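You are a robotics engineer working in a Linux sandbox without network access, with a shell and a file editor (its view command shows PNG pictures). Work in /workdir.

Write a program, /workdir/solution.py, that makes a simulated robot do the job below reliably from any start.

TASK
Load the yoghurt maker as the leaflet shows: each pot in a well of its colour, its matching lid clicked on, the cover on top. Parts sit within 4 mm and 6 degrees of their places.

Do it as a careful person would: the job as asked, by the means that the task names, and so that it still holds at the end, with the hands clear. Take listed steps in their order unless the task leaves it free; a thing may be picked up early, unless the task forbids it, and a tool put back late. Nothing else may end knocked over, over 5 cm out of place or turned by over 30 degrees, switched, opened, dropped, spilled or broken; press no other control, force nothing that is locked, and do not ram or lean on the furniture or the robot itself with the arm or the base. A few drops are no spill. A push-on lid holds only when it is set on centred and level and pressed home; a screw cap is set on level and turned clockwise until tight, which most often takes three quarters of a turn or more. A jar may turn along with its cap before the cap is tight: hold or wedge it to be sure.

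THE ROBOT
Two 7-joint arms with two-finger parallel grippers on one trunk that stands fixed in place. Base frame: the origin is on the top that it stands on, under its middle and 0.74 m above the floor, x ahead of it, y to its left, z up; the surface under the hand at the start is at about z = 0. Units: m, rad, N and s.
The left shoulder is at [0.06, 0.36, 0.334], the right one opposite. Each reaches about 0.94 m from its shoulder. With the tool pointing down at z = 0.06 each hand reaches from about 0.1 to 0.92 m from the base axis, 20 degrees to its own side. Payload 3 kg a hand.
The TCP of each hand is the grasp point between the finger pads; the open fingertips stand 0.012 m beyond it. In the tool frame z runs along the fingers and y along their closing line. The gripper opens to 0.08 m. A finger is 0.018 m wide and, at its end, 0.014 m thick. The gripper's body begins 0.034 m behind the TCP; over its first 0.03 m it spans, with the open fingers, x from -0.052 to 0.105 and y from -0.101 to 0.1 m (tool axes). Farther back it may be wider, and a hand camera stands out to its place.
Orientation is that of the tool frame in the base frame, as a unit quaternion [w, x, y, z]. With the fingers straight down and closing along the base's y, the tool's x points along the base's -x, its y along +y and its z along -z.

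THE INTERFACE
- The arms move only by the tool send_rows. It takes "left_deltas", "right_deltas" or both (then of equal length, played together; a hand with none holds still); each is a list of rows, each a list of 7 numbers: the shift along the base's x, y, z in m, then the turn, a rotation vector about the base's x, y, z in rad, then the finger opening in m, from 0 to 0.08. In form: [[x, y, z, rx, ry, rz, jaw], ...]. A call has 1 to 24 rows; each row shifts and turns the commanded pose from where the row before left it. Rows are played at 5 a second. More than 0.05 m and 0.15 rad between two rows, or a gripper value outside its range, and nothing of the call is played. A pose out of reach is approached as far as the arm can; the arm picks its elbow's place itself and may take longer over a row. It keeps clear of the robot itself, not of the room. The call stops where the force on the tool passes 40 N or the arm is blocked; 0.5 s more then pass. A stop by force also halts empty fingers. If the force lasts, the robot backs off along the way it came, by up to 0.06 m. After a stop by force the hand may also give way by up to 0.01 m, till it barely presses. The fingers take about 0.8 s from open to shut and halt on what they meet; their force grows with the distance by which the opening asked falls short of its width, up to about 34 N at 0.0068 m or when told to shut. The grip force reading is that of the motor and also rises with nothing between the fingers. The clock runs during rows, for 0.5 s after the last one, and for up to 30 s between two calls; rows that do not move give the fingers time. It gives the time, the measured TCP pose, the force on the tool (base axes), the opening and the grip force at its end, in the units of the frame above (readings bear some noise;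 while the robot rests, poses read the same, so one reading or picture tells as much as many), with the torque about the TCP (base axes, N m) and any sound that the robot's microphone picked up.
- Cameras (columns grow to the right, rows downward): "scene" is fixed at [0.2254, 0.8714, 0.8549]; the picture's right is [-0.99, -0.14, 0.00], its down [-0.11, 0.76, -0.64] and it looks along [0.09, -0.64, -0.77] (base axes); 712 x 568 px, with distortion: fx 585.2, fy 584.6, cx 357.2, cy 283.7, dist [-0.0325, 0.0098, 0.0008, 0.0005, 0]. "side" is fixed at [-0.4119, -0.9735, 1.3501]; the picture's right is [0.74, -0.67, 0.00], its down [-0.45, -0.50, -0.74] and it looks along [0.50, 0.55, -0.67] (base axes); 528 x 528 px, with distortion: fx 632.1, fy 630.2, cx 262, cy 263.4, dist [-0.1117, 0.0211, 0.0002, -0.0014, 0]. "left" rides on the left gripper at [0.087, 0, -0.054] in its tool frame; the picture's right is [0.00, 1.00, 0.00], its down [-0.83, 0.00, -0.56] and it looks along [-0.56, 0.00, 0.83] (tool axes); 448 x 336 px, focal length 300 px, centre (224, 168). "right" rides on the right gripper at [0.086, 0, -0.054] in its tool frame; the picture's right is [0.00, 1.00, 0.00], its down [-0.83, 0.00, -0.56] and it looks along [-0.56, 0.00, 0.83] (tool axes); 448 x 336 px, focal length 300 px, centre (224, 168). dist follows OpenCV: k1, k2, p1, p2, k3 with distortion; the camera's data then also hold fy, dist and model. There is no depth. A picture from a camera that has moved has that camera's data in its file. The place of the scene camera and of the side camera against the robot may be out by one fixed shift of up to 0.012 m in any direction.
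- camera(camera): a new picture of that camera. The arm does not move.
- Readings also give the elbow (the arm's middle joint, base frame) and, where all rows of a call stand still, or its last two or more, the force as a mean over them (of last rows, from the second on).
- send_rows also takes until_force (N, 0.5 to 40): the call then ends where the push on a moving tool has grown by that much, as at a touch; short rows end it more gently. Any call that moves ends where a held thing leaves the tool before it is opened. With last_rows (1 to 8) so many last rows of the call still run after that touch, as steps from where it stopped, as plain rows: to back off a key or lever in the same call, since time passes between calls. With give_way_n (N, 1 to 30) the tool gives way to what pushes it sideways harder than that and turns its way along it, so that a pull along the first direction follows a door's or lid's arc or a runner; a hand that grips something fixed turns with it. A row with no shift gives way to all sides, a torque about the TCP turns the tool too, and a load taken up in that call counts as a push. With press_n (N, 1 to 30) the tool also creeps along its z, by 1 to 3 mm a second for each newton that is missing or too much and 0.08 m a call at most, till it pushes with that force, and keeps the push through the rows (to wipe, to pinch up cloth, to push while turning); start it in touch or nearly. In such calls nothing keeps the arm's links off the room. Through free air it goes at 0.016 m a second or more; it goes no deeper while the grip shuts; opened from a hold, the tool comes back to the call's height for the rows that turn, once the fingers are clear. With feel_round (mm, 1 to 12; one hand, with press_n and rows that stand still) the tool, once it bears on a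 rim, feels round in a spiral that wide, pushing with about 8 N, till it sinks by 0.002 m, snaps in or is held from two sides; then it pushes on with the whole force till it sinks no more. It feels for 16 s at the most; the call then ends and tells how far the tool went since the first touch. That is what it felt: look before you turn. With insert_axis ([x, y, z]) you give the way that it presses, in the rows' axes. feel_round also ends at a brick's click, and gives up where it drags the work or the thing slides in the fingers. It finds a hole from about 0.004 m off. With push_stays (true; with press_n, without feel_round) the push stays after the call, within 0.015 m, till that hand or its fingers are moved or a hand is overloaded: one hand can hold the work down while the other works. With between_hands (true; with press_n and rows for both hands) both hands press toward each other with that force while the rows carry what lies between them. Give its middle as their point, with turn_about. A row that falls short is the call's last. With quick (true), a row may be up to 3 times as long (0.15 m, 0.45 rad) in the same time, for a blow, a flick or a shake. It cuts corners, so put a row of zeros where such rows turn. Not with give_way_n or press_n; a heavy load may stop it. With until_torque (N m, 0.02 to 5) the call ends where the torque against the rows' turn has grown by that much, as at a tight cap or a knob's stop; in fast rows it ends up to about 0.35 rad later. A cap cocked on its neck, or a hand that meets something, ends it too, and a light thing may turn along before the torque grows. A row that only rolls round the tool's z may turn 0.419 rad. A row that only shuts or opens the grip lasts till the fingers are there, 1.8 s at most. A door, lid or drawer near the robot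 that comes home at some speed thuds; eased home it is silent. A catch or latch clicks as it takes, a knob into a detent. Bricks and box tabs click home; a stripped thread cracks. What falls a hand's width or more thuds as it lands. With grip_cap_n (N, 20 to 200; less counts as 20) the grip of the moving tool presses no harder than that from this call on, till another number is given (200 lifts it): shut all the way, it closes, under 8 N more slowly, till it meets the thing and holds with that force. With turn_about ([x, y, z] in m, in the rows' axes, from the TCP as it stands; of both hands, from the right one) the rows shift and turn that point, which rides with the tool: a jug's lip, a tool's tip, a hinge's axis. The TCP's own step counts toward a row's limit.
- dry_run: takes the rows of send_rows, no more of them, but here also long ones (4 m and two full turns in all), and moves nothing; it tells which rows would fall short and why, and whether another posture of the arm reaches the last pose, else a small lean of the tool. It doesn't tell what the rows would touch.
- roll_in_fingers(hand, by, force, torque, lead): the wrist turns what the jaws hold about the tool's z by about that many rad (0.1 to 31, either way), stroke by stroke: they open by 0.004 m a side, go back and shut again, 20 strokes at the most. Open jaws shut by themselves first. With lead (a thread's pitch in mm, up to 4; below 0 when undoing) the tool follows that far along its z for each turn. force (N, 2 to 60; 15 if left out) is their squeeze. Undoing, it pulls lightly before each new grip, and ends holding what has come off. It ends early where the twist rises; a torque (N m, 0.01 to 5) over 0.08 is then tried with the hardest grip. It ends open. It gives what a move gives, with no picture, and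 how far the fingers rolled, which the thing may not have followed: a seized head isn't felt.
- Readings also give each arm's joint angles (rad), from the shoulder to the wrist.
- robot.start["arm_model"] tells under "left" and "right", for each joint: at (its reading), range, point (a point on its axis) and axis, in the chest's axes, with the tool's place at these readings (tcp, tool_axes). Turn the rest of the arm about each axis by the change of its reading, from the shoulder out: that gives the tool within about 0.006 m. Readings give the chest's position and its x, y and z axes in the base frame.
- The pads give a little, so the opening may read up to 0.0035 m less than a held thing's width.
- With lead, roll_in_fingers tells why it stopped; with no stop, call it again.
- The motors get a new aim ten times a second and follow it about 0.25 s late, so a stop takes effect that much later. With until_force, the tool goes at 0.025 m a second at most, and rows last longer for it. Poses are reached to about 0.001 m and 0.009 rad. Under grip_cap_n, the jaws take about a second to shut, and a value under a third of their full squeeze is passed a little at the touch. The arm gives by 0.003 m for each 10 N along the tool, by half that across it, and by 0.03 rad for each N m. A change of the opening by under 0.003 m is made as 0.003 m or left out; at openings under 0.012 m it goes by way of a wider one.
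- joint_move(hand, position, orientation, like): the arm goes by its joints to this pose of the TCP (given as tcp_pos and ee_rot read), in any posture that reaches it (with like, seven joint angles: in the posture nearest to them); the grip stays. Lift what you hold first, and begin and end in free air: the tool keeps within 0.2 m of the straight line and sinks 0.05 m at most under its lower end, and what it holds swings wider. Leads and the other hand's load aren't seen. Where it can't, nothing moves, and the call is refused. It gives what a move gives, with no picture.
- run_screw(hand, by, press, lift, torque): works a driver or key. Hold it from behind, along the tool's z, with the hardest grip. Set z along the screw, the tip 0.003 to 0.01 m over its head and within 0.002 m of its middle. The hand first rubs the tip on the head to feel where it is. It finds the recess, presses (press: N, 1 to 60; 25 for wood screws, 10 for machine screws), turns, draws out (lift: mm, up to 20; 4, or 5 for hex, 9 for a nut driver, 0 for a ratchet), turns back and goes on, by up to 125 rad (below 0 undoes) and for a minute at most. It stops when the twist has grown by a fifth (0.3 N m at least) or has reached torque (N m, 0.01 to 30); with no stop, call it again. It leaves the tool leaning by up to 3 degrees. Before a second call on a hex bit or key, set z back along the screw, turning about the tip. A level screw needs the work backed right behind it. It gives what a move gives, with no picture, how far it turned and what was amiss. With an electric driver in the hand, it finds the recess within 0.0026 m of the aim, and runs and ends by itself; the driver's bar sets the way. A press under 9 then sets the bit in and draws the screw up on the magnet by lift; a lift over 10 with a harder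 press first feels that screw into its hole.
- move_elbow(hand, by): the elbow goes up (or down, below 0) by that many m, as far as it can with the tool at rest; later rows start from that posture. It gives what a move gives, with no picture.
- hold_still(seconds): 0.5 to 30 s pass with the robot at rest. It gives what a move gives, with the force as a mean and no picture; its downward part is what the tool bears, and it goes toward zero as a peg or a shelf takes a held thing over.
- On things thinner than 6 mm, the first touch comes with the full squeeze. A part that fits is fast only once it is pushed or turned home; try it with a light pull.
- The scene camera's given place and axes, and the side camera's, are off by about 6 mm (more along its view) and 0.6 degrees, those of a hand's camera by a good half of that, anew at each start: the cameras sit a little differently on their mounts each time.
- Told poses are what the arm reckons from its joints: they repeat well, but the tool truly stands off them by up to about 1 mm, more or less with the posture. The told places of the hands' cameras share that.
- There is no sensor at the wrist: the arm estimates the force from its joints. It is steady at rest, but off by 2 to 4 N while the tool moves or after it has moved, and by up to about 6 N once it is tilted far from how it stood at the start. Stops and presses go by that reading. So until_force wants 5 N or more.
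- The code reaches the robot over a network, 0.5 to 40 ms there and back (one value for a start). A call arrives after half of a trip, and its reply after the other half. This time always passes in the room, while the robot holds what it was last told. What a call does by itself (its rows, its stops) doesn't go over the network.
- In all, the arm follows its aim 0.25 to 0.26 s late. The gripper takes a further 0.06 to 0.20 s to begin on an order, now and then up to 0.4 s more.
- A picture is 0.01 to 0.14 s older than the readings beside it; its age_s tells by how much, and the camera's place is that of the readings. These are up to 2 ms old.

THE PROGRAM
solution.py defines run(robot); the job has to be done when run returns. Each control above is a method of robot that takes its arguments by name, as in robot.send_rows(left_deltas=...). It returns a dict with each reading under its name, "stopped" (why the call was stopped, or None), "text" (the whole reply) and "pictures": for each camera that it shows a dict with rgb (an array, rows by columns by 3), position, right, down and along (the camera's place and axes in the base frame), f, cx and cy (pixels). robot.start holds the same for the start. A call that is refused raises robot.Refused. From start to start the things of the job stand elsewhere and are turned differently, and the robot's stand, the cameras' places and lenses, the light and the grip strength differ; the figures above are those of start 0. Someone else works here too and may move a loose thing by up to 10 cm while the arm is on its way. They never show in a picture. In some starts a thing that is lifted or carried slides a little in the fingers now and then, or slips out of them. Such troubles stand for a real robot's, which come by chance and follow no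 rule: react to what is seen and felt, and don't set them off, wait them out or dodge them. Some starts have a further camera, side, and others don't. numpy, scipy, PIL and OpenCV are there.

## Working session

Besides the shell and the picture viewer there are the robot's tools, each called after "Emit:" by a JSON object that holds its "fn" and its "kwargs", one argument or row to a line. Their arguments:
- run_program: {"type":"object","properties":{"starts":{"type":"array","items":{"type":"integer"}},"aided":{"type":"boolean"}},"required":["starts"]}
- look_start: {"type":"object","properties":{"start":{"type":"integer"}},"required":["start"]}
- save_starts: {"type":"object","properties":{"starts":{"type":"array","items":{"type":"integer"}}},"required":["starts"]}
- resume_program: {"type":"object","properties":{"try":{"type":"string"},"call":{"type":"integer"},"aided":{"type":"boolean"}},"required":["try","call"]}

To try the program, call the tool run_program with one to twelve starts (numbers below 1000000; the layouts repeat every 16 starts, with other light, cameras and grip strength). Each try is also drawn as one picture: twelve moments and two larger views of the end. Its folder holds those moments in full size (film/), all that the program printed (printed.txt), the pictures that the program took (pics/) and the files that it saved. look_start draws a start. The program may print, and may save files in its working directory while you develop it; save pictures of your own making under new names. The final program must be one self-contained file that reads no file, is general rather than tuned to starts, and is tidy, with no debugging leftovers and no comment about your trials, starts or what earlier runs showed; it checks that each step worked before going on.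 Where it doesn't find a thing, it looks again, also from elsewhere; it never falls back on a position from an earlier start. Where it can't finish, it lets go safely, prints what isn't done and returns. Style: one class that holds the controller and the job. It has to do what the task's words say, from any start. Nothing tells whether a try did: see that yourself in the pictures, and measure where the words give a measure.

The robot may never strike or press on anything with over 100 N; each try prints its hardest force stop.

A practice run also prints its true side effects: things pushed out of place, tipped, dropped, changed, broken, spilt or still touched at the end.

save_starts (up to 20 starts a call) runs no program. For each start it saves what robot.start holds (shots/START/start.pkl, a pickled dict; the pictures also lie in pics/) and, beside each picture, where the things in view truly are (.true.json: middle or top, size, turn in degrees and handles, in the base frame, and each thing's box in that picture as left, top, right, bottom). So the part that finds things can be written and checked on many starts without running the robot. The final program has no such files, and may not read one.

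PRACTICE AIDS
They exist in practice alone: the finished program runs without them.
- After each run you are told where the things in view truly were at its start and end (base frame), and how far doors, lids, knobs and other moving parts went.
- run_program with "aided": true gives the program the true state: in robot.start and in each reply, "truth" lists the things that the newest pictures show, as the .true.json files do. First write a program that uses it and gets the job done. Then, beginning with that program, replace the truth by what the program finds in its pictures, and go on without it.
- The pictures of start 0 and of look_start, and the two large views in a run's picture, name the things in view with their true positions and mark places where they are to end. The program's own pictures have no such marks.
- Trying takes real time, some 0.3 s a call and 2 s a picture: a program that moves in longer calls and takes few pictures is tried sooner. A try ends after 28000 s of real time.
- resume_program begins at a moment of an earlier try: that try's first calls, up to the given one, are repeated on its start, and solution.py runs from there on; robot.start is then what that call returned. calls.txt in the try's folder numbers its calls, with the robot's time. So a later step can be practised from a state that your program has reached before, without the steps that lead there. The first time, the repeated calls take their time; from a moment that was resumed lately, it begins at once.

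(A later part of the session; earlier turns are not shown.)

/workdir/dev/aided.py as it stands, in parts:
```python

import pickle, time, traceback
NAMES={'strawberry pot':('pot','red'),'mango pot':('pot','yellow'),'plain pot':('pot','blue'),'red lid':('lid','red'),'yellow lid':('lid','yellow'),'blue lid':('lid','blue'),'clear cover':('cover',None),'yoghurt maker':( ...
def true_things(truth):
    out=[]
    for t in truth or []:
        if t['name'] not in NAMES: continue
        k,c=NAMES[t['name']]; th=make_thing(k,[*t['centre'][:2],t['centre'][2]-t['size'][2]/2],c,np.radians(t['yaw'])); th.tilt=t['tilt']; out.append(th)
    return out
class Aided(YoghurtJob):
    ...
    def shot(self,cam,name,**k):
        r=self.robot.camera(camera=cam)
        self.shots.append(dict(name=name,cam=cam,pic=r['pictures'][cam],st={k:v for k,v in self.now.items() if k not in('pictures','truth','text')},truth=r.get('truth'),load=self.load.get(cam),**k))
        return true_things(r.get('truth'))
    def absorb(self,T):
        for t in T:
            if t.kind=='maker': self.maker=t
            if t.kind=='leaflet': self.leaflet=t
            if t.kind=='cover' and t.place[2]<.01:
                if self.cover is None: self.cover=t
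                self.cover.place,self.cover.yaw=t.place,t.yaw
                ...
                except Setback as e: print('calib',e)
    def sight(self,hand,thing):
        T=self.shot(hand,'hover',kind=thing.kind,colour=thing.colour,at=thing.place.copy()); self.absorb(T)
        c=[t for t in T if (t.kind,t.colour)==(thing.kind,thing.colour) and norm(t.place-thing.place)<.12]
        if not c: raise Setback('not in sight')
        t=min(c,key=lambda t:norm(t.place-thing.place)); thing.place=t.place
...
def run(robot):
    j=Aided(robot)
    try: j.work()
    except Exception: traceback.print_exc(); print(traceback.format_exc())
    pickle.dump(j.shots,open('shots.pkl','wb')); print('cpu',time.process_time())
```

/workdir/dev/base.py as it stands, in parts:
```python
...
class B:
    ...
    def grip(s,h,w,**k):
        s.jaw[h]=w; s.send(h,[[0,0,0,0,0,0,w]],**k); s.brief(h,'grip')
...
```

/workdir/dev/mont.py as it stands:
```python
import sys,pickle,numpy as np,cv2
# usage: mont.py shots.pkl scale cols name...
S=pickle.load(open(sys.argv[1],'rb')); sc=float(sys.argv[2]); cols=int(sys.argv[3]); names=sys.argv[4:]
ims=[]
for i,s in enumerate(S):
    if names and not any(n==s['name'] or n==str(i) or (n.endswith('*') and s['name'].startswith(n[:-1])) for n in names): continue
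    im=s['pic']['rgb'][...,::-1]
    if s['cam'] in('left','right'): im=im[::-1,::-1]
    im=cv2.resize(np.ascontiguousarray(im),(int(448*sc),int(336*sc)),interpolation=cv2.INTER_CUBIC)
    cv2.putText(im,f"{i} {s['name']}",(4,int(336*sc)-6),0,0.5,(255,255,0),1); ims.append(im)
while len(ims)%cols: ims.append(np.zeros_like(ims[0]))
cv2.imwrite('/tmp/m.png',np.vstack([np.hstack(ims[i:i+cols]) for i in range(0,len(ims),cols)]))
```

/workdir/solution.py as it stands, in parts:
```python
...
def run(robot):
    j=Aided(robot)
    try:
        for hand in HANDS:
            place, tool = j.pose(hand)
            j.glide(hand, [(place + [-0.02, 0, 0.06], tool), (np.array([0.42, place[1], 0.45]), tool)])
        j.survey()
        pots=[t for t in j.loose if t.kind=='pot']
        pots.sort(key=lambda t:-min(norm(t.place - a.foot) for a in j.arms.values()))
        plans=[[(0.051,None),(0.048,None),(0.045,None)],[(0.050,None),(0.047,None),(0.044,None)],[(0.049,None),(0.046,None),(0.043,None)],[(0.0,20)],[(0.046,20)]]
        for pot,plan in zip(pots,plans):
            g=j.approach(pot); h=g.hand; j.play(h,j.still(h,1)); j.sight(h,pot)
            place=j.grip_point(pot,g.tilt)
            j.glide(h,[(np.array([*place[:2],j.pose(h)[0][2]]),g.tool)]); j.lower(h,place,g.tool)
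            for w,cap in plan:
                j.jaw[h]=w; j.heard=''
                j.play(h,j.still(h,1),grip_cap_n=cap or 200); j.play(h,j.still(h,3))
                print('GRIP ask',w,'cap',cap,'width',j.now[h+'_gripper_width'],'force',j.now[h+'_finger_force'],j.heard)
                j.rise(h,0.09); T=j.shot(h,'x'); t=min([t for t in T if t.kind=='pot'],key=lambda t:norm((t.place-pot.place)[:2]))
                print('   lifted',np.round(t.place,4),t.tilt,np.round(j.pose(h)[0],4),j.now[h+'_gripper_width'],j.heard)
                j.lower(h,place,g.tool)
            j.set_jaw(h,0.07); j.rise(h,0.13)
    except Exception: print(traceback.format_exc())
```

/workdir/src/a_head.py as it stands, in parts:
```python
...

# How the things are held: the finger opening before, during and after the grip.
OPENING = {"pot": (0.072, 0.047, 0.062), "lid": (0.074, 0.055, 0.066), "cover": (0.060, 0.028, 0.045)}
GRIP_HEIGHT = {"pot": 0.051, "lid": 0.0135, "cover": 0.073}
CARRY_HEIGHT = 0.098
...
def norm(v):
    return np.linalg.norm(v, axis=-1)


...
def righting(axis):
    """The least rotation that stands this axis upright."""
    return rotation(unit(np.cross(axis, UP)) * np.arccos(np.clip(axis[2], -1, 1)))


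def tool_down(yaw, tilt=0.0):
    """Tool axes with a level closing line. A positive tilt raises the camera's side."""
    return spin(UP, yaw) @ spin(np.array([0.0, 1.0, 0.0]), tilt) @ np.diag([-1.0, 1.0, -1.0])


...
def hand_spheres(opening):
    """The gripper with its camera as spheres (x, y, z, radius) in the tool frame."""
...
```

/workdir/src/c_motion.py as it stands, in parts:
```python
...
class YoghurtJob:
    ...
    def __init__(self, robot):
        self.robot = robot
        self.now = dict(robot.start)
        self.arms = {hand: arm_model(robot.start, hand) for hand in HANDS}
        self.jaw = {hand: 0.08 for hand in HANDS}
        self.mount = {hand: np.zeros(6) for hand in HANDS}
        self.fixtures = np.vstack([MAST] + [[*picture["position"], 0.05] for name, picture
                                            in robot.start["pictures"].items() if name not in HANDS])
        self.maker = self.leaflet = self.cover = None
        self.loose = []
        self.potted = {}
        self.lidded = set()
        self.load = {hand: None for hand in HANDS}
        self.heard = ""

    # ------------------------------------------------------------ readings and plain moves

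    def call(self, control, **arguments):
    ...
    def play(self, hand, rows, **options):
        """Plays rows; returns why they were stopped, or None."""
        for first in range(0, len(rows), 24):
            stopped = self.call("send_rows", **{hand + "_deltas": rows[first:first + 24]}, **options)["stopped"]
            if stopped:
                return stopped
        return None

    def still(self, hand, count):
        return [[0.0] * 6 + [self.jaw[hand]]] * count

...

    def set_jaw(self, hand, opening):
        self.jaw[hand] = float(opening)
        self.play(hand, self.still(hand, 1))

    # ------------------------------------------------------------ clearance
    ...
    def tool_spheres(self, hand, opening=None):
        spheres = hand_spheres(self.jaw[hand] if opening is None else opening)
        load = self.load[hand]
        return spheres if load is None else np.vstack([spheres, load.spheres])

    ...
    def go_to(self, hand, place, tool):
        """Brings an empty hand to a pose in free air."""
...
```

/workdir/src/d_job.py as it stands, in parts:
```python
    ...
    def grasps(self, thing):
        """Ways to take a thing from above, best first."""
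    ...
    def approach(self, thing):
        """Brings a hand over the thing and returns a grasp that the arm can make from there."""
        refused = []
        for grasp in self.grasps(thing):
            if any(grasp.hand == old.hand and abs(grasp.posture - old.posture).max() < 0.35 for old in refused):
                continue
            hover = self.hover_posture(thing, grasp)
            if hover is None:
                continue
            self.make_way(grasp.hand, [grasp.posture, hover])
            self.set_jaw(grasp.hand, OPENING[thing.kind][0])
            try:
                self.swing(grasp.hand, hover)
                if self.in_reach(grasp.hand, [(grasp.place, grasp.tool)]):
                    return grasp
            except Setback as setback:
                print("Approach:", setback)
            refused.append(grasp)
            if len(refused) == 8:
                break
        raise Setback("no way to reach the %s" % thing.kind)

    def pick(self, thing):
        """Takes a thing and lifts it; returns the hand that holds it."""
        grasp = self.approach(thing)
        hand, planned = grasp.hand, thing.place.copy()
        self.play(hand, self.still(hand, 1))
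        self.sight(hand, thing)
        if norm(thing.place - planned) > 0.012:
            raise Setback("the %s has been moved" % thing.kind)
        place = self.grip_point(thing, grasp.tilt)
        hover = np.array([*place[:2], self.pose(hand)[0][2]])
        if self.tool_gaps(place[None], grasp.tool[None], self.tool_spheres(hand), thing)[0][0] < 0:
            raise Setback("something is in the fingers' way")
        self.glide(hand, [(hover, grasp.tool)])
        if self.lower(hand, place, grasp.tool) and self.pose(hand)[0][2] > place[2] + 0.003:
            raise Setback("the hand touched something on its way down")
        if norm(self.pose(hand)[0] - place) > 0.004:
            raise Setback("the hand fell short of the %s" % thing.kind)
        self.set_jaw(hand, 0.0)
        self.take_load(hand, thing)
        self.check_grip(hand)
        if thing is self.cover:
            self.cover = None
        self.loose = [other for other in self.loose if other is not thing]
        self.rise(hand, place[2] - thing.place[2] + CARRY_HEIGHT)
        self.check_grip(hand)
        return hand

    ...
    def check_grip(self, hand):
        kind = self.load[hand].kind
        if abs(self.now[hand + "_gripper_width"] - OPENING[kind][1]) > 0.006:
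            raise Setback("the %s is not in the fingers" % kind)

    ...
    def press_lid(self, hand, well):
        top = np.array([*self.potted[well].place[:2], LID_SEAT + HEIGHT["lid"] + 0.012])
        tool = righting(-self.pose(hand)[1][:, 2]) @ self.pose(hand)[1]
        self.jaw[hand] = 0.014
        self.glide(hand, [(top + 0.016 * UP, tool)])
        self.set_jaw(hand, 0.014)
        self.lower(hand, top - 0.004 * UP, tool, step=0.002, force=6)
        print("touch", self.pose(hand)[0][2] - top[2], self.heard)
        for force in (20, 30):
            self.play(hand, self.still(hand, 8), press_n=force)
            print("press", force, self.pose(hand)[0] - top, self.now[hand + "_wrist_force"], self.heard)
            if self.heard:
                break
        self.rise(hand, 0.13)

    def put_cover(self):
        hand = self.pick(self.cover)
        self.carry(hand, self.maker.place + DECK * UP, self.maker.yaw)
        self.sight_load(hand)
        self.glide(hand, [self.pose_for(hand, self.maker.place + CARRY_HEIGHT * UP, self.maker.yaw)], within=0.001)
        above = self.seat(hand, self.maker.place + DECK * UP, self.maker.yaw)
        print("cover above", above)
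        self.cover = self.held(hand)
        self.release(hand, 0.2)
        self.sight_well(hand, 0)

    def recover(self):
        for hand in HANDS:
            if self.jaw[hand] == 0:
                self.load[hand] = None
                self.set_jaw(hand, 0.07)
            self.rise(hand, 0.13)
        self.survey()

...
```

```bash
cd /workdir && sed -n 110,200p runs/006_start0/printed.txt | grep -vE "^ +[0-9.]+ (joint|send_)" | cut -c1-420; grep -c . runs/006_start0/calls.txt; grep -h "dry" runs/00[2-5]*/printed.txt | cut -c1-500 | head; grep -h "posture" runs/00[2-5]*/printed.txt | cut -c1-600 | head -8
```

```text
Approach: a joint move was refused
  dry right hand would fall short: row 1 (row 1: the arm would meet the robot's body; short by 0.004 m and 0.0 rad; no clear posture reaches the last pose from here)
Setback: pot 1 no way to reach the pot
SURVEY 11
PICK pot red [0.186 0.382 0.   ]
Approach: a joint move was refused
Approach: a joint move was refused
Approach: a joint move was refused
  dry right hand would fall short: row 1 (row 1: the arm would meet the robot's body; short by 0.005 m and 0.0 rad; no clear posture reaches the last pose from here)
Approach: no clear way for the right arm
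  dry right hand would fall short: row 1 (row 1: the arm would meet the robot's body; short by 0.004 m and 0.0 rad; no clear posture reaches the last pose from here)
Approach: a joint move was refused
GRASP right yaw 0 tilt 40 cost 7.37 cpu 2.0
INHAND pot [-0.2  0.5  0.2] tilt 0 yaw 1
INHAND pot [ 0.4 -0.3  0.2] tilt 0 yaw 0
642
{'stopped': None, 'text': "right hand would fall short: row 1, 2 (row 1: the arm would meet the robot's body; short by 0.073 m and 0.0 rad; no clear posture reaches the last pose from here)", 'right hand would fall short': "row 1, 2 (row 1: the arm would meet the robot's body; short by 0.073 m and 0.0 rad; no clear posture reaches the last pose from here)", 'truth': [{'name': 'yoghurt maker', 'centre': [0.32, 0.1, 0.022], 'size': [0.26, 0.184, 0.044], 'yaw': -90.0, 'tilt': 0, 'foot_top_z': [0.0, 0.044]}, {'name': 'strawberry pot', 'centre': [0.186, 0.382, 0.033], 'size': [0.052, 0.052, 0.066],
[-0.1, 0, -0.25] left hand would fall short: row 1 (row 1: the arm would meet the robot's body; short by 0.079 m and 0.0 rad; another posture of the arm reaches the last pose)
[-0.15, 0, -0.25] left hand would fall short: row 1 (row 1: the arm would meet the robot's body; short by 0.129 m and 0.0 rad; no clear posture reaches the last pose from here; it does with the tool turned by [-0.192, 0.192, 0.0] rad about the base axes)
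[-0.2, 0, -0.25] left hand would fall short: row 1 (row 1: joint 4 at its end (1 is at the shoulder); short by 0.159 m and 0.0 rad; no clear posture reaches the last pose from here)
left hand would fall short: row 2 (row 2: joint 2, 7 at its end (1 is at the shoulder); short by 0.002 m and 2.862 rad; another posture of the arm reaches the last pose)
left hand would fall short: row 1 (row 1: the arm would meet the other arm; short by 0.031 m and 0.0 rad; no clear posture reaches the last pose from here; it does with the tool turned by [-0.524, 0.0, 0.0] rad about the base axes)
```

```bash
cd /workdir && python3 dev/mont.py runs/006_start0/shots.pkl 0.9 4 0 1 2 3 4 5 6 7 9 10 11 12 && ls runs/006_start0 runs/006_start0/pics | head -20
```

```text
runs/006_start0:
calls.txt
film
film.png
pics
printed.txt
shots.pkl
solution.py

runs/006_start0/pics:
000_left.json
000_left.png
000_right.json
000_right.png
000_scene.json
000_scene.png
000_side.json
000_side.png
010_left.json
010_left.png
```

View /tmp/m.png

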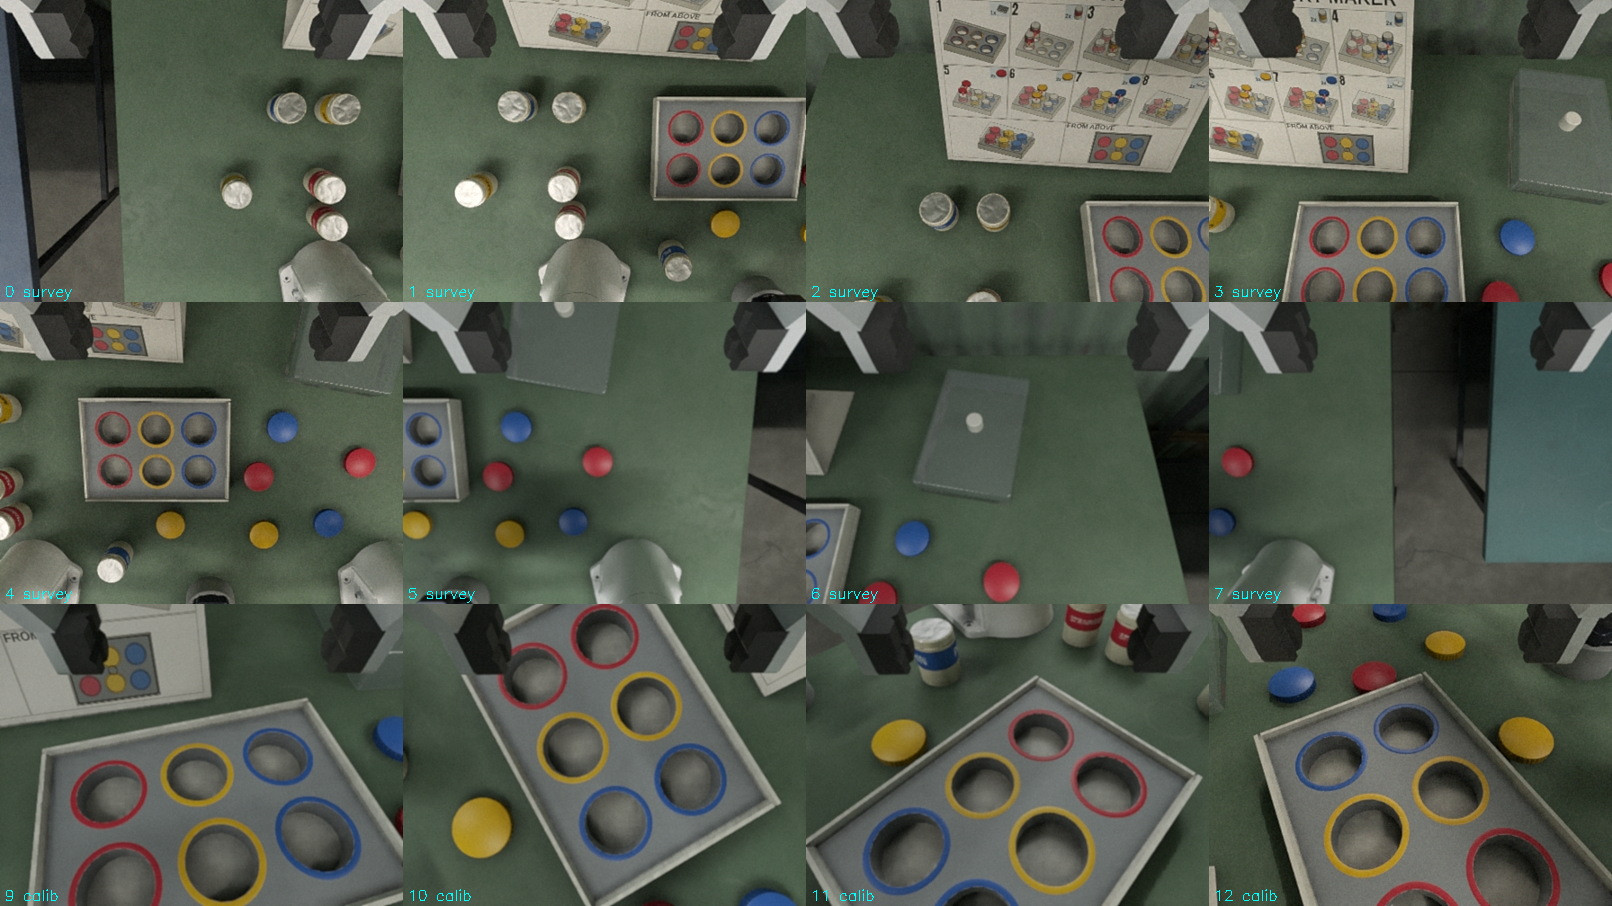

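```bash
cd /workdir && python3 - <<'EOF'
import pickle
S=pickle.load(open('runs/006_start0/shots.pkl','rb'))
print([(i,s['name']) for i,s in enumerate(S) if s['name'] not in('survey','scene')])
EOF
python3 dev/mont.py runs/006_start0/shots.pkl 0.9 4 15 16 17 18 54 55 56 57 58 59 60 61 62 76 77 78
```

```text
[(9, 'calib'), (10, 'calib'), (11, 'calib'), (12, 'calib'), (13, 'calib'), (14, 'calib'), (15, 'hover'), (16, 'load'), (17, 'load'), (18, 'well'), (28, 'hover'), (29, 'load'), (30, 'load'), (31, 'well'), (32, 'hover'), (33, 'load'), (34, 'load'), (35, 'well'), (36, 'hover'), (46, 'hover'), (47, 'load'), (48, 'load'), (49, 'well'), (50, 'hover'), (51, 'load'), (52, 'load'), (53, 'well'), (54, 'hover'), (55, 'load'), (56, 'load'), (57, 'well'), (58, 'hover'), (59, 'load'), (60, 'well'), (61, 'hover'), (62, 'load'), (63, 'well'), (64, 'hover'), (65, 'load'), (66, 'well'), (67, 'hover'), (68, 'load'), (69, 'well'), (70, 'hover'), (71, 'load'), (72, 'well'), (73, 'hover'), (74, 'load'), (75, 'well'), (76, 'hover'), (77, 'load'), (78, 'well')]
```

View /tmp/m.png

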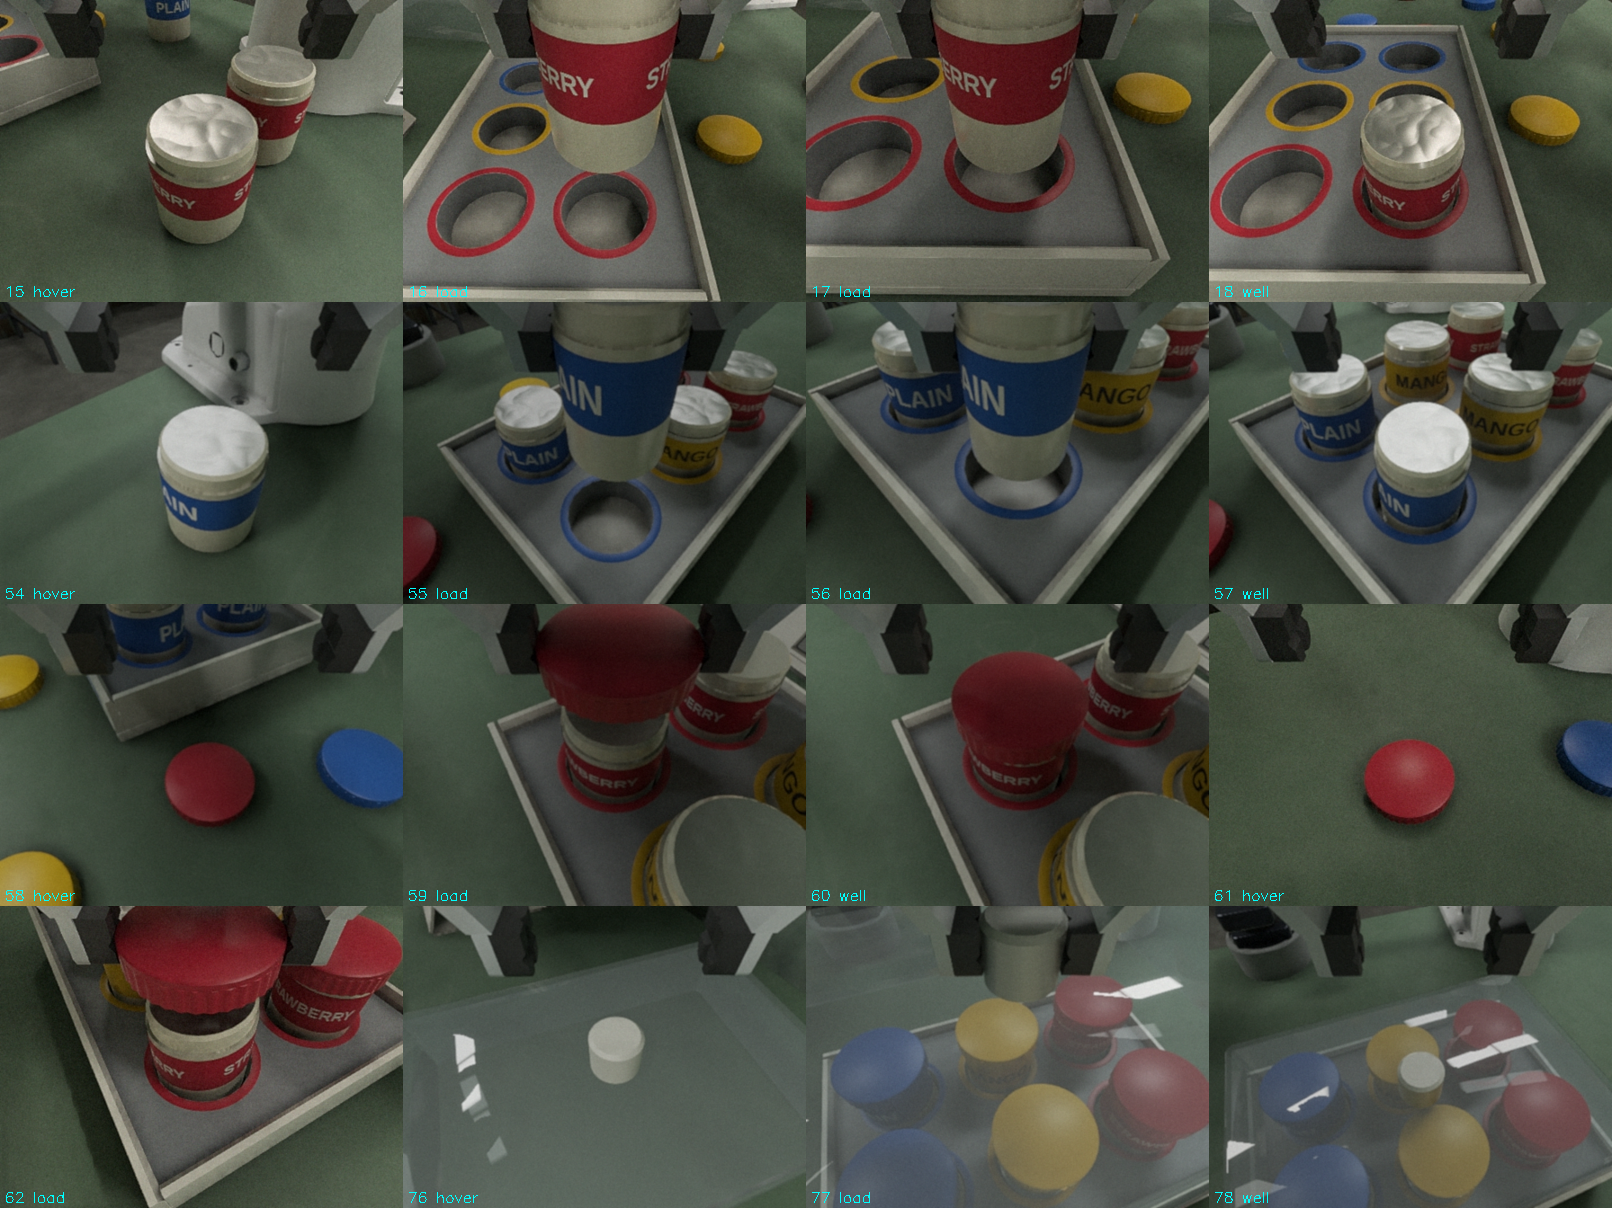

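```bash
cd /workdir && python3 - <<'EOF'
import re
p='src/a_head.py'; s=open(p).read()
s=s.replace('''# How the things are held: the finger opening before, during and after the grip.
OPENING = {"pot": (0.072, 0.047, 0.062), "lid": (0.074, 0.055, 0.066), "cover": (0.060, 0.028, 0.045)}
''','''# How the things are held: the finger opening before, during and after the grip; the opening
# asked for and the most force. The pots are thin and crack in a full grip.
OPENING = {"pot": (0.072, 0.0495, 0.062), "lid": (0.074, 0.055, 0.066), "cover": (0.060, 0.028, 0.045)}
SQUEEZE = {"pot": (0.044, 20), "lid": (0.044, 20), "cover": (0.0, 200)}
''')
open(p,'w').write(s)
p='src/c_motion.py'; s=open(p).read()
s=s.replace('''    def set_jaw(self, hand, opening):
        self.jaw[hand] = float(opening)
        self.play(hand, self.still(hand, 1))
''','''    def set_jaw(self, hand, opening, force=200):
        self.jaw[hand] = float(opening)
        self.play(hand, self.still(hand, 1), grip_cap_n=force)
''')
s=s.replace('''        self.heard = ""

    # ---''','''        self.heard = ""
        self.refused = []

    # ---''')
s=s.replace("hand_spheres(self.jaw[hand] if opening is None else opening)","hand_spheres(self.now[hand + \"_gripper_width\"] if opening is None else opening)")
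open(p,'w').write(s)
p='src/d_job.py'; s=open(p).read()
s=s.replace('''        refused = []
        for grasp in self.grasps(thing):
            if any(grasp.hand == old.hand and abs(grasp.posture - old.posture).max() < 0.35 for old in refused):
                continue
''','''        known = len(self.refused)
        for grasp in self.grasps(thing):
            if any(grasp.hand == old.hand and norm(grasp.place - old.place) < 0.01
                   and abs(grasp.posture - old.posture).max() < 0.35 for old in self.refused):
                continue
''')
s=s.replace('''            refused.append(grasp)
            if len(refused) == 8:''','''            self.refused.append(grasp)
            if len(self.refused) == known + 12:''')
s=s.replace('''print("Approach:", setback)''','''print("Approach:", setback, grasp.hand, np.degrees([grasp.yaw, grasp.tilt]).round(), round(grasp.cost, 2))''')
s=s.replace('''        self.set_jaw(hand, 0.0)
        self.take_load''','''        self.set_jaw(hand, *SQUEEZE[thing.kind])
        self.take_load''')
s=s.replace('''OPENING[kind][1]) > 0.006''','''OPENING[kind][1]) > 0.004''')
s=s.replace('''            if self.jaw[hand] == 0:''','''            if self.load[hand] is not None:''')
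s=s.replace("if self.heard:","if 'snap' in self.heard:")
s=s.replace('''        hand = self.pick(self.cover)
''','''        self.sight_cover()
        hand = self.pick(self.cover)
''')
open(p,'w').write(s)
p='dev/aided.py'; s=open(p).read()
s=s.replace("import pickle, time, traceback\n","""import pickle, time, traceback, builtins
LOG=open('log.txt','w')
def print(*a):
    t=' '.join(map(str,a)); LOG.write(t+'\\n'); LOG.flush()
    if t.startswith(('Setback','MOVED','TIPPED','Traceback','cpu','HEARD')): builtins.print(t[:100] if not t.startswith('Trace') else t)
""")
s=s.replace("""        return r
    def in_reach""","""        if r.get('heard') and r['heard']!='snap': print('HEARD',r['heard'],r['time'])
        return r
    def in_reach""")
s=s.replace("""        return true_things(r.get('truth'))
""","""        T=true_things(r.get('truth'))
        for t in T:
            old=[u for u in [self.maker,self.cover,self.leaflet,*self.loose] if u is not None and (u.kind,u.colour)==(t.kind,t.colour)]
            if self.loose and old and t.place[2]<.005 and min(norm(u.place-t.place) for u in old)>.004 and name!='survey': print('MOVED',t.kind,t.colour,np.round(t.place,3),round(min(norm(u.place-t.place) for u in old),3),r['time'],name)
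        return T
""")
s=s.replace("""    def sight(self,hand,thing):""","""    def sight_cover(self):
        for a,b in ((0,34),(1.5,34),(-1.5,20)):
            tool=tool_down(a,np.radians(b)); along=tool@[-.56,0,.83]
            try:
                self.go_to('right',self.cover.place+[0,0,.04]-.33*along-tool@[.087,0,-.054],tool); self.absorb(self.shot('right','cover'))
            except Setback as e: print('cover view',e)
    def sight(self,hand,thing):""")
s=s.replace("pickle.dump(j.shots,open('shots.pkl','wb')); print('cpu',time.process_time())","pickle.dump(j.shots,open('shots.pkl','wb')); print('cpu',time.process_time())")
s=s.replace("except Exception: traceback.print_exc(); print(traceback.format_exc())","except Exception: print(traceback.format_exc())")
open(p,'w').write(s)
EOF
cat src/a_head.py src/c_motion.py src/d_job.py dev/aided.py > solution.py; python3 -c "import ast;ast.parse(open('solution.py').read())"
```

```text
(no output)
```

Emit:
{"fn": "run_program", "kwargs": {
  "starts": [1,2,3,4],
  "aided": true
}}

```text
start 1: the program ran to its end; ended at 598 s after 564 calls; force stops 0; side effects: none; picture: runs/008_start1/film.png
truly, at the start (base frame, m): yoghurt maker middle [0.353, 0.019, 0.022], turned -86.0 degrees; strawberry pot middle [0.191, 0.412, 0.033], turned 88.0 degrees; strawberry pot middle [0.24, 0.236, 0.033], turned 168.0 degrees; mango pot middle [0.309, 0.311, 0.033], turned 92.0 degrees; mango pot middle [0.144, 0.1, 0.033], turned 143.0 degrees; plain pot middle [0.39, 0.387, 0.033], turned -93.0 degrees; plain pot middle [0.379, 0.472, 0.033], turned 157.0 degrees; clear cover middle [0.577, -0.169, 0.04], turned -93.0 degrees; red lid middle [0.182, -0.196, 0.006], turned 38.0 degrees; red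 lid middle [0.369, -0.219, 0.006], turned -71.0 degrees; yellow lid middle [0.165, -0.016, 0.006], turned 37.0 degrees; yellow lid middle [0.369, -0.347, 0.006], turned -176.0 degrees; blue lid middle [0.226, -0.482, 0.006], turned 4.0 degrees; blue lid middle [0.203, -0.314, 0.006], turned -30.0 degrees; leaflet middle [0.601, 0.195, 0.133], turned -94.0 degrees
truly, at the end (base frame, m): yoghurt maker middle [0.353, 0.019, 0.022], turned -86.0 degrees; strawberry pot middle [0.386, 0.097, 0.047], turned 87.0 degrees; strawberry pot middle [0.311, 0.093, 0.047], turned 167.0 degrees; mango pot middle [0.391, 0.021, 0.047], turned 69.0 degrees; mango pot middle [0.315, 0.016, 0.047], turned 125.0 degrees; plain pot middle [0.396, -0.055, 0.047], turned -124.0 degrees; plain pot middle [0.32, -0.058, 0.047], turned 158.0 degrees; clear cover middle [0.353, 0.02, 0.076], turned -86.0 degrees; red lid middle [0.386, 0.097, 0.077], turned 38.0 degrees; red lid middle [0.311, 0.093, 0.077], turned -56.0 degrees; yellow lid middle [0.315, 0.016, 0.077], turned 36.0 degrees; yellow lid middle [0.391, 0.021, 0.077], turned 168.0 degrees; blue lid middle [0.32, -0.058, 0.077], turned -84.0 degrees; blue lid middle [0.396, -0.055, 0.077], turned -30.0 degrees
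cpu 6.876154939

start 2: the program ran to its end; ended at 977 s after 927 calls; force stops 0; side effects: ym pot on the floor; ym lid is still touched; picture: runs/008_start2/film.png
truly, at the start (base frame, m): yoghurt maker middle [0.315, 0.104, 0.022], turned -88.0 degrees; strawberry pot middle [0.122, 0.059, 0.033], turned -3.0 degrees; strawberry pot middle [0.315, 0.418, 0.033], turned 155.0 degrees; mango pot middle [0.401, 0.411, 0.033], turned -145.0 degrees; mango pot middle [0.134, 0.252, 0.033], turned -14.0 degrees; plain pot middle [0.099, 0.536, 0.033], turned -110.0 degrees; plain pot middle [0.324, 0.309, 0.033], turned -156.0 degrees; clear cover middle [0.585, -0.112, 0.04], turned -178.0 degrees; red lid middle [0.273, -0.215, 0.006], turned -176.0 degrees; red lid middle [0.164, -0.065, 0.006], turned -121.0 degrees; yellow lid middle [0.196, -0.302, 0.006], turned -122.0 degrees; yellow lid middle [0.316, -0.121, 0.006], turned 152.0 degrees; blue lid middle [0.07, -0.187, 0.006], turned 0.0 degrees; blue lid middle [0.388, -0.269, 0.006], turned 47.0 degrees; leaflet middle [0.592, 0.274, 0.133], turned -83.0 degrees
truly, at the end (base frame, m): yoghurt maker middle [0.315, 0.104, 0.022], turned -88.0 degrees; strawberry pot middle [0.275, 0.178, 0.047], turned -3.0 degrees; strawberry pot middle [0.455, 0.347, 0.026], turned 40.0 degrees; mango pot middle [0.277, 0.102, 0.047], turned 177.0 degrees; mango pot middle [0.134, 0.252, 0.033], turned -14.0 degrees; plain pot middle [0.28, 0.028, 0.047], turned -156.0 degrees; clear cover middle [0.585, -0.112, 0.04], turned -178.0 degrees; red lid middle [0.272, -0.215, 0.104], turned -176.0 degrees; red lid middle [0.275, 0.178, 0.077], turned -142.0 degrees; yellow lid middle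 [0.196, -0.302, 0.006], turned -122.0 degrees; yellow lid middle [0.316, -0.121, 0.006], turned 152.0 degrees; blue lid middle [0.07, -0.187, 0.006], turned 0.0 degrees; blue lid middle [0.388, -0.269, 0.006], turned 47.0 degrees
rray([ 0.455,  0.347, -0.007]), yaw=np.float64(0.6
TIPPED namespace(kind='pot', colour='red', place=array([ 0.455,  0.347, -0.007]), yaw=np.float64(0.6
TIPPED namespace(kind='pot', colour='red', place=array([ 0.455,  0.347, -0.007]), yaw=np.float64(0.6
TIPPED namespace(kind='pot', colour='red', place=array([ 0.455,  0.347, -0.007]), yaw=np.float64(0.6
Setback: pot 5 not found
TIPPED namespace(kind='pot', colour='red', place=array([ 0.455,  0.347, -0.007]), yaw=np.float64(0.6
TIPPED namespace(kind='pot', colour='red', place=array([ 0.455,  0.347, -0.007]), yaw=np.float64(0.6
TIPPED namespace(kind='pot', colour='red', place=array([ 0.455,  0.347, -0.007]), yaw=np.float64(0.6
TIPPED namespace(kind='pot', colour='red', place=array([ 0.455,  0.347, -0.007]), yaw=np.float64(0.6
TIPPED namespace(kind='pot', colour='red', place=array([ 0.455,  0.347, -0.007]), yaw=np.float64(0.6
TIPPED namespace(kind='pot', colour='red', place=array([ 0.455,  0.347, -0.007]), yaw=np.float64(0.6
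TIPPED namespace(kind='pot', colour='red', place=array([ 0.455,  0.347, -0.007]), yaw=np.float64(0.6
TIPPED namespace(kind='pot', colour='red', place=array([ 0.455,  0.347, -0.007]), yaw=np.float64(0.6
Setback: pot 5 not found
TIPPED namespace(kind='pot', colour='red', place=array([ 0.455,  0.347, -0.007]), yaw=np.float64(0.6
TIPPED namespace(kind='pot', colour='red', place=array([ 0.455,  0.347, -0.007]), yaw=np.float64(0.6
TIPPED namespace(kind='pot', colour='red', place=array([ 0.455,  0.347, -0.007]), yaw=np.float64(0.6
TIPPED namespace(kind='pot', colour='red', place=array([ 0.455,  0.347, -0.007]), yaw=np.float64(0.6
TIPPED namespace(kind='pot', colour='red', place=array([ 0.455,  0.347, -0.007]), yaw=np.float64(0.6
TIPPED namespace(kind='pot', colour='red', place=array([ 0.455,  0.347, -0.007]), yaw=np.float64(0.6
TIPPED namespace(kind='pot', colour='red', place=array([ 0.455,  0.347, -0.007]), yaw=np.float64(0.6
TIPPED namespace(kind='pot', colour='red', place=array([ 0.455,  0.347, -0.007]), yaw=np.float64(0.6
Traceback (most recent call last):
  File "solution.py", line 877, in run
    try: j.work()
         ~~~~~~^^
  File "solution.py", line 775, in work
    (self.put_pot if kind == "pot" else self.put_lid)(thing, well)
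    ~~~~~~~~~~~~~~~~~~~~~~~~~~~~~~~~~~~~~~~~~~~~~~~~~^^^^^^^^^^^^^
  File "solution.py", line 714, in put_lid
    self.carry(hand, np.array([*self.potted[well].place[:2], LID_SEAT]))
                                ~~~~~~~~~~~^^^^^^
KeyError: 1

cpu 25.438183258

start 3: the program ran to its end; ended at 908 s after 863 calls; force stops 0; side effects: ym lid is still touched; picture: runs/008_start3/film.png
truly, at the start (base frame, m): yoghurt maker middle [0.345, 0.019, 0.022], turned -93.0 degrees; strawberry pot middle [0.421, 0.236, 0.033], turned 81.0 degrees; strawberry pot middle [0.283, 0.483, 0.033], turned 80.0 degrees; mango pot middle [0.323, 0.234, 0.033], turned -94.0 degrees; mango pot middle [0.301, 0.344, 0.033], turned -50.0 degrees; plain pot middle [0.184, 0.399, 0.033], turned 75.0 degrees; plain pot middle [0.134, 0.196, 0.033], turned 95.0 degrees; clear cover middle [0.533, -0.298, 0.04], turned 133.0 degrees; red lid middle [0.326, -0.414, 0.006], turned -98.0 degrees; red lid middle [0.53, -0.046, 0.006], turned -87.0 degrees; yellow lid middle [0.111, 0.105, 0.006], turned -66.0 degrees; yellow lid middle [0.332, -0.247, 0.006], turned 14.0 degrees; blue lid middle [0.113, 0.012, 0.006], turned 10.0 degrees; blue lid middle [0.18, -0.281, 0.006], turned -27.0 degrees; leaflet middle [0.596, 0.243, 0.133], turned -91.0 degrees
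truly, at the end (base frame, m): yoghurt maker middle [0.345, 0.019, 0.022], turned -93.0 degrees; strawberry pot middle [0.312, 0.098, 0.047], turned 81.0 degrees; strawberry pot middle [0.388, 0.094, 0.047], turned 80.0 degrees; mango pot middle [0.308, 0.021, 0.047], turned -94.0 degrees; mango pot middle [0.383, 0.018, 0.047], turned -12.0 degrees; plain pot middle [0.184, 0.399, 0.033], turned 75.0 degrees; plain pot middle [0.304, -0.054, 0.047], turned 109.0 degrees; clear cover middle [0.533, -0.298, 0.04], turned 133.0 degrees; red lid middle [0.388, 0.094, 0.077], turned -127.0 degrees; red lid middle [0.312, 0.098, 0.077], turned -87.0 degrees; yellow lid middle [0.383, 0.018, 0.077], turned -66.0 degrees; yellow lid middle [0.308, 0.021, 0.077], turned 14.0 degrees; blue lid middle [0.304, -0.054, 0.077], turned 2.0 degrees; blue lid middle [0.179, -0.281, 0.105], turned -27.0 degrees
Setback: pot 5 no way to reach the pot
Setback: pot 5 no way to reach the pot
Setback: pot 5 no way to reach the pot
Setback: pot 5 no way to reach the pot
Setback: lid 1 a joint move was refused
HEARD thud 565.7
Setback: lid 5 a joint move was refused
Setback: lid 5 a joint move was refused
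Traceback (most recent call last):
  File "solution.py", line 877, in run
    try: j.work()
         ~~~~~~^^
  File "solution.py", line 775, in work
    (self.put_pot if kind == "pot" else self.put_lid)(thing, well)
    ~~~~~~~~~~~~~~~~~~~~~~~~~~~~~~~~~~~~~~~~~~~~~~~~~^^^^^^^^^^^^^
  File "solution.py", line 714, in put_lid
    self.carry(hand, np.array([*self.potted[well].place[:2], LID_SEAT]))
                                ~~~~~~~~~~~^^^^^^
KeyError: 5

cpu 20.346519965

start 4: the program ran to its end; ended at 197 s after 227 calls; force stops 0; side effects: none; picture: runs/008_start4/film.png
truly, at the start (base frame, m): yoghurt maker middle [0.239, 0.016, 0.022], turned 180.0 degrees; strawberry pot middle [0.288, 0.188, 0.033], turned -45.0 degrees; strawberry pot middle [0.182, 0.249, 0.033], turned 20.0 degrees; mango pot middle [0.28, 0.288, 0.033], turned 3.0 degrees; mango pot middle [0.287, 0.491, 0.033], turned 136.0 degrees; plain pot middle [0.413, 0.349, 0.033], turned 12.0 degrees; plain pot middle [0.41, 0.162, 0.033], turned -73.0 degrees; clear cover middle [0.541, -0.354, 0.04], turned 124.0 degrees; red lid middle [0.261, -0.451, 0.006], turned 33.0 degrees; red lid middle [0.333, -0.18, 0.006], turned 172.0 degrees; yellow lid middle [0.193, -0.16, 0.006], turned -58.0 degrees; yellow lid middle [0.334, -0.271, 0.006], turned 147.0 degrees; blue lid middle [0.506, -0.133, 0.006], turned -129.0 degrees; blue lid middle [0.059, -0.215, 0.006], turned -76.0 degrees; leaflet middle [0.617, 0.191, 0.133], turned -81.0 degrees
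truly, at the end (base frame, m): yoghurt maker middle [0.239, 0.016, 0.022], turned 180.0 degrees; strawberry pot middle [0.316, 0.055, 0.047], turned -45.0 degrees; strawberry pot middle [0.315, -0.021, 0.047], turned 20.0 degrees; mango pot middle [0.28, 0.288, 0.033], turned 3.0 degrees; mango pot middle [0.287, 0.492, 0.033], turned 137.0 degrees; plain pot middle [0.413, 0.349, 0.033], turned 12.0 degrees; plain pot middle [0.41, 0.162, 0.033], turned -73.0 degrees; clear cover middle [0.541, -0.354, 0.04], turned 124.0 degrees; red lid middle [0.261, -0.451, 0.006], turned 33.0 degrees; red lid middle [0.333, -0.18, 0.006], turned 172.0 degrees; yellow lid middle [0.193, -0.16, 0.006], turned -58.0 degrees; yellow lid middle [0.334, -0.271, 0.006], turned 147.0 degrees; blue lid middle [0.506, -0.133, 0.006], turned -129.0 degrees; blue lid middle [0.059, -0.215, 0.006], turned -76.0 degrees
Setback: pot 2 no clear way for the left arm
HEARD thud 163.3
Traceback (most recent call last):
  File "solution.py", line 775, in work
    (self.put_pot if kind == "pot" else self.put_lid)(thing, well)
    ~~~~~~~~~~~~~~~~~~~~~~~~~~~~~~~~~~~~~~~~~~~~~~~~~^^^^^^^^^^^^^
  File "solution.py", line 694, in put_pot
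    self.carry(hand, np.array([*well_places(self.maker)[well, :2], WELL_FLOOR]))
    ~~~~~~~~~~^^^^^^^^^^^^^^^^^^^^^^^^^^^^^^^^^^^^^^^^^^^^^^^^^^^^^^^^^^^^^^^^^^
  File "solution.py", line 645, in carry
    self.swing(hand, rated[0][1])
    ~~~~~~~~~~^^^^^^^^^^^^^^^^^^^
  File "solution.py", line 442, in swing
    raise Setback("no clear way for the %s arm" % hand)
<run_path>.Setback: no clear way for the left arm

During handling of the above exception, another exception occurred:

Traceback (most recent call last):
  File "solution.py", line 877, in run
    try: j.work()
         ~~~~~~^^
  File "solution.py", line 779, in work
    self.recover()
    ~~~~~~~~~~~~^^
  File "solution.py", line 759, in recover
    self.survey()
    ~~~~~~~~~~~^^
  File "solution.py", line 841, in survey
    self.shot('scene','scene')
    ~~~~~~~~~^^^^^^^^^^^^^^^^^
  File "solution.py", line 826, in shot
    if self.loose and old and t.place[2]<.005 and min(norm(u.place-t.place) for u in old)>.004 and name!='survey': print('MOVED',t.kind,t.colour,np.round(t.place,3),round(min(norm(u.place-t.place) for u in old),3),r['time'],name)
                                                                                                                                                                                                                      ~^^^^^^^^
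KeyError: 'time'

cpu 3.099932833
```

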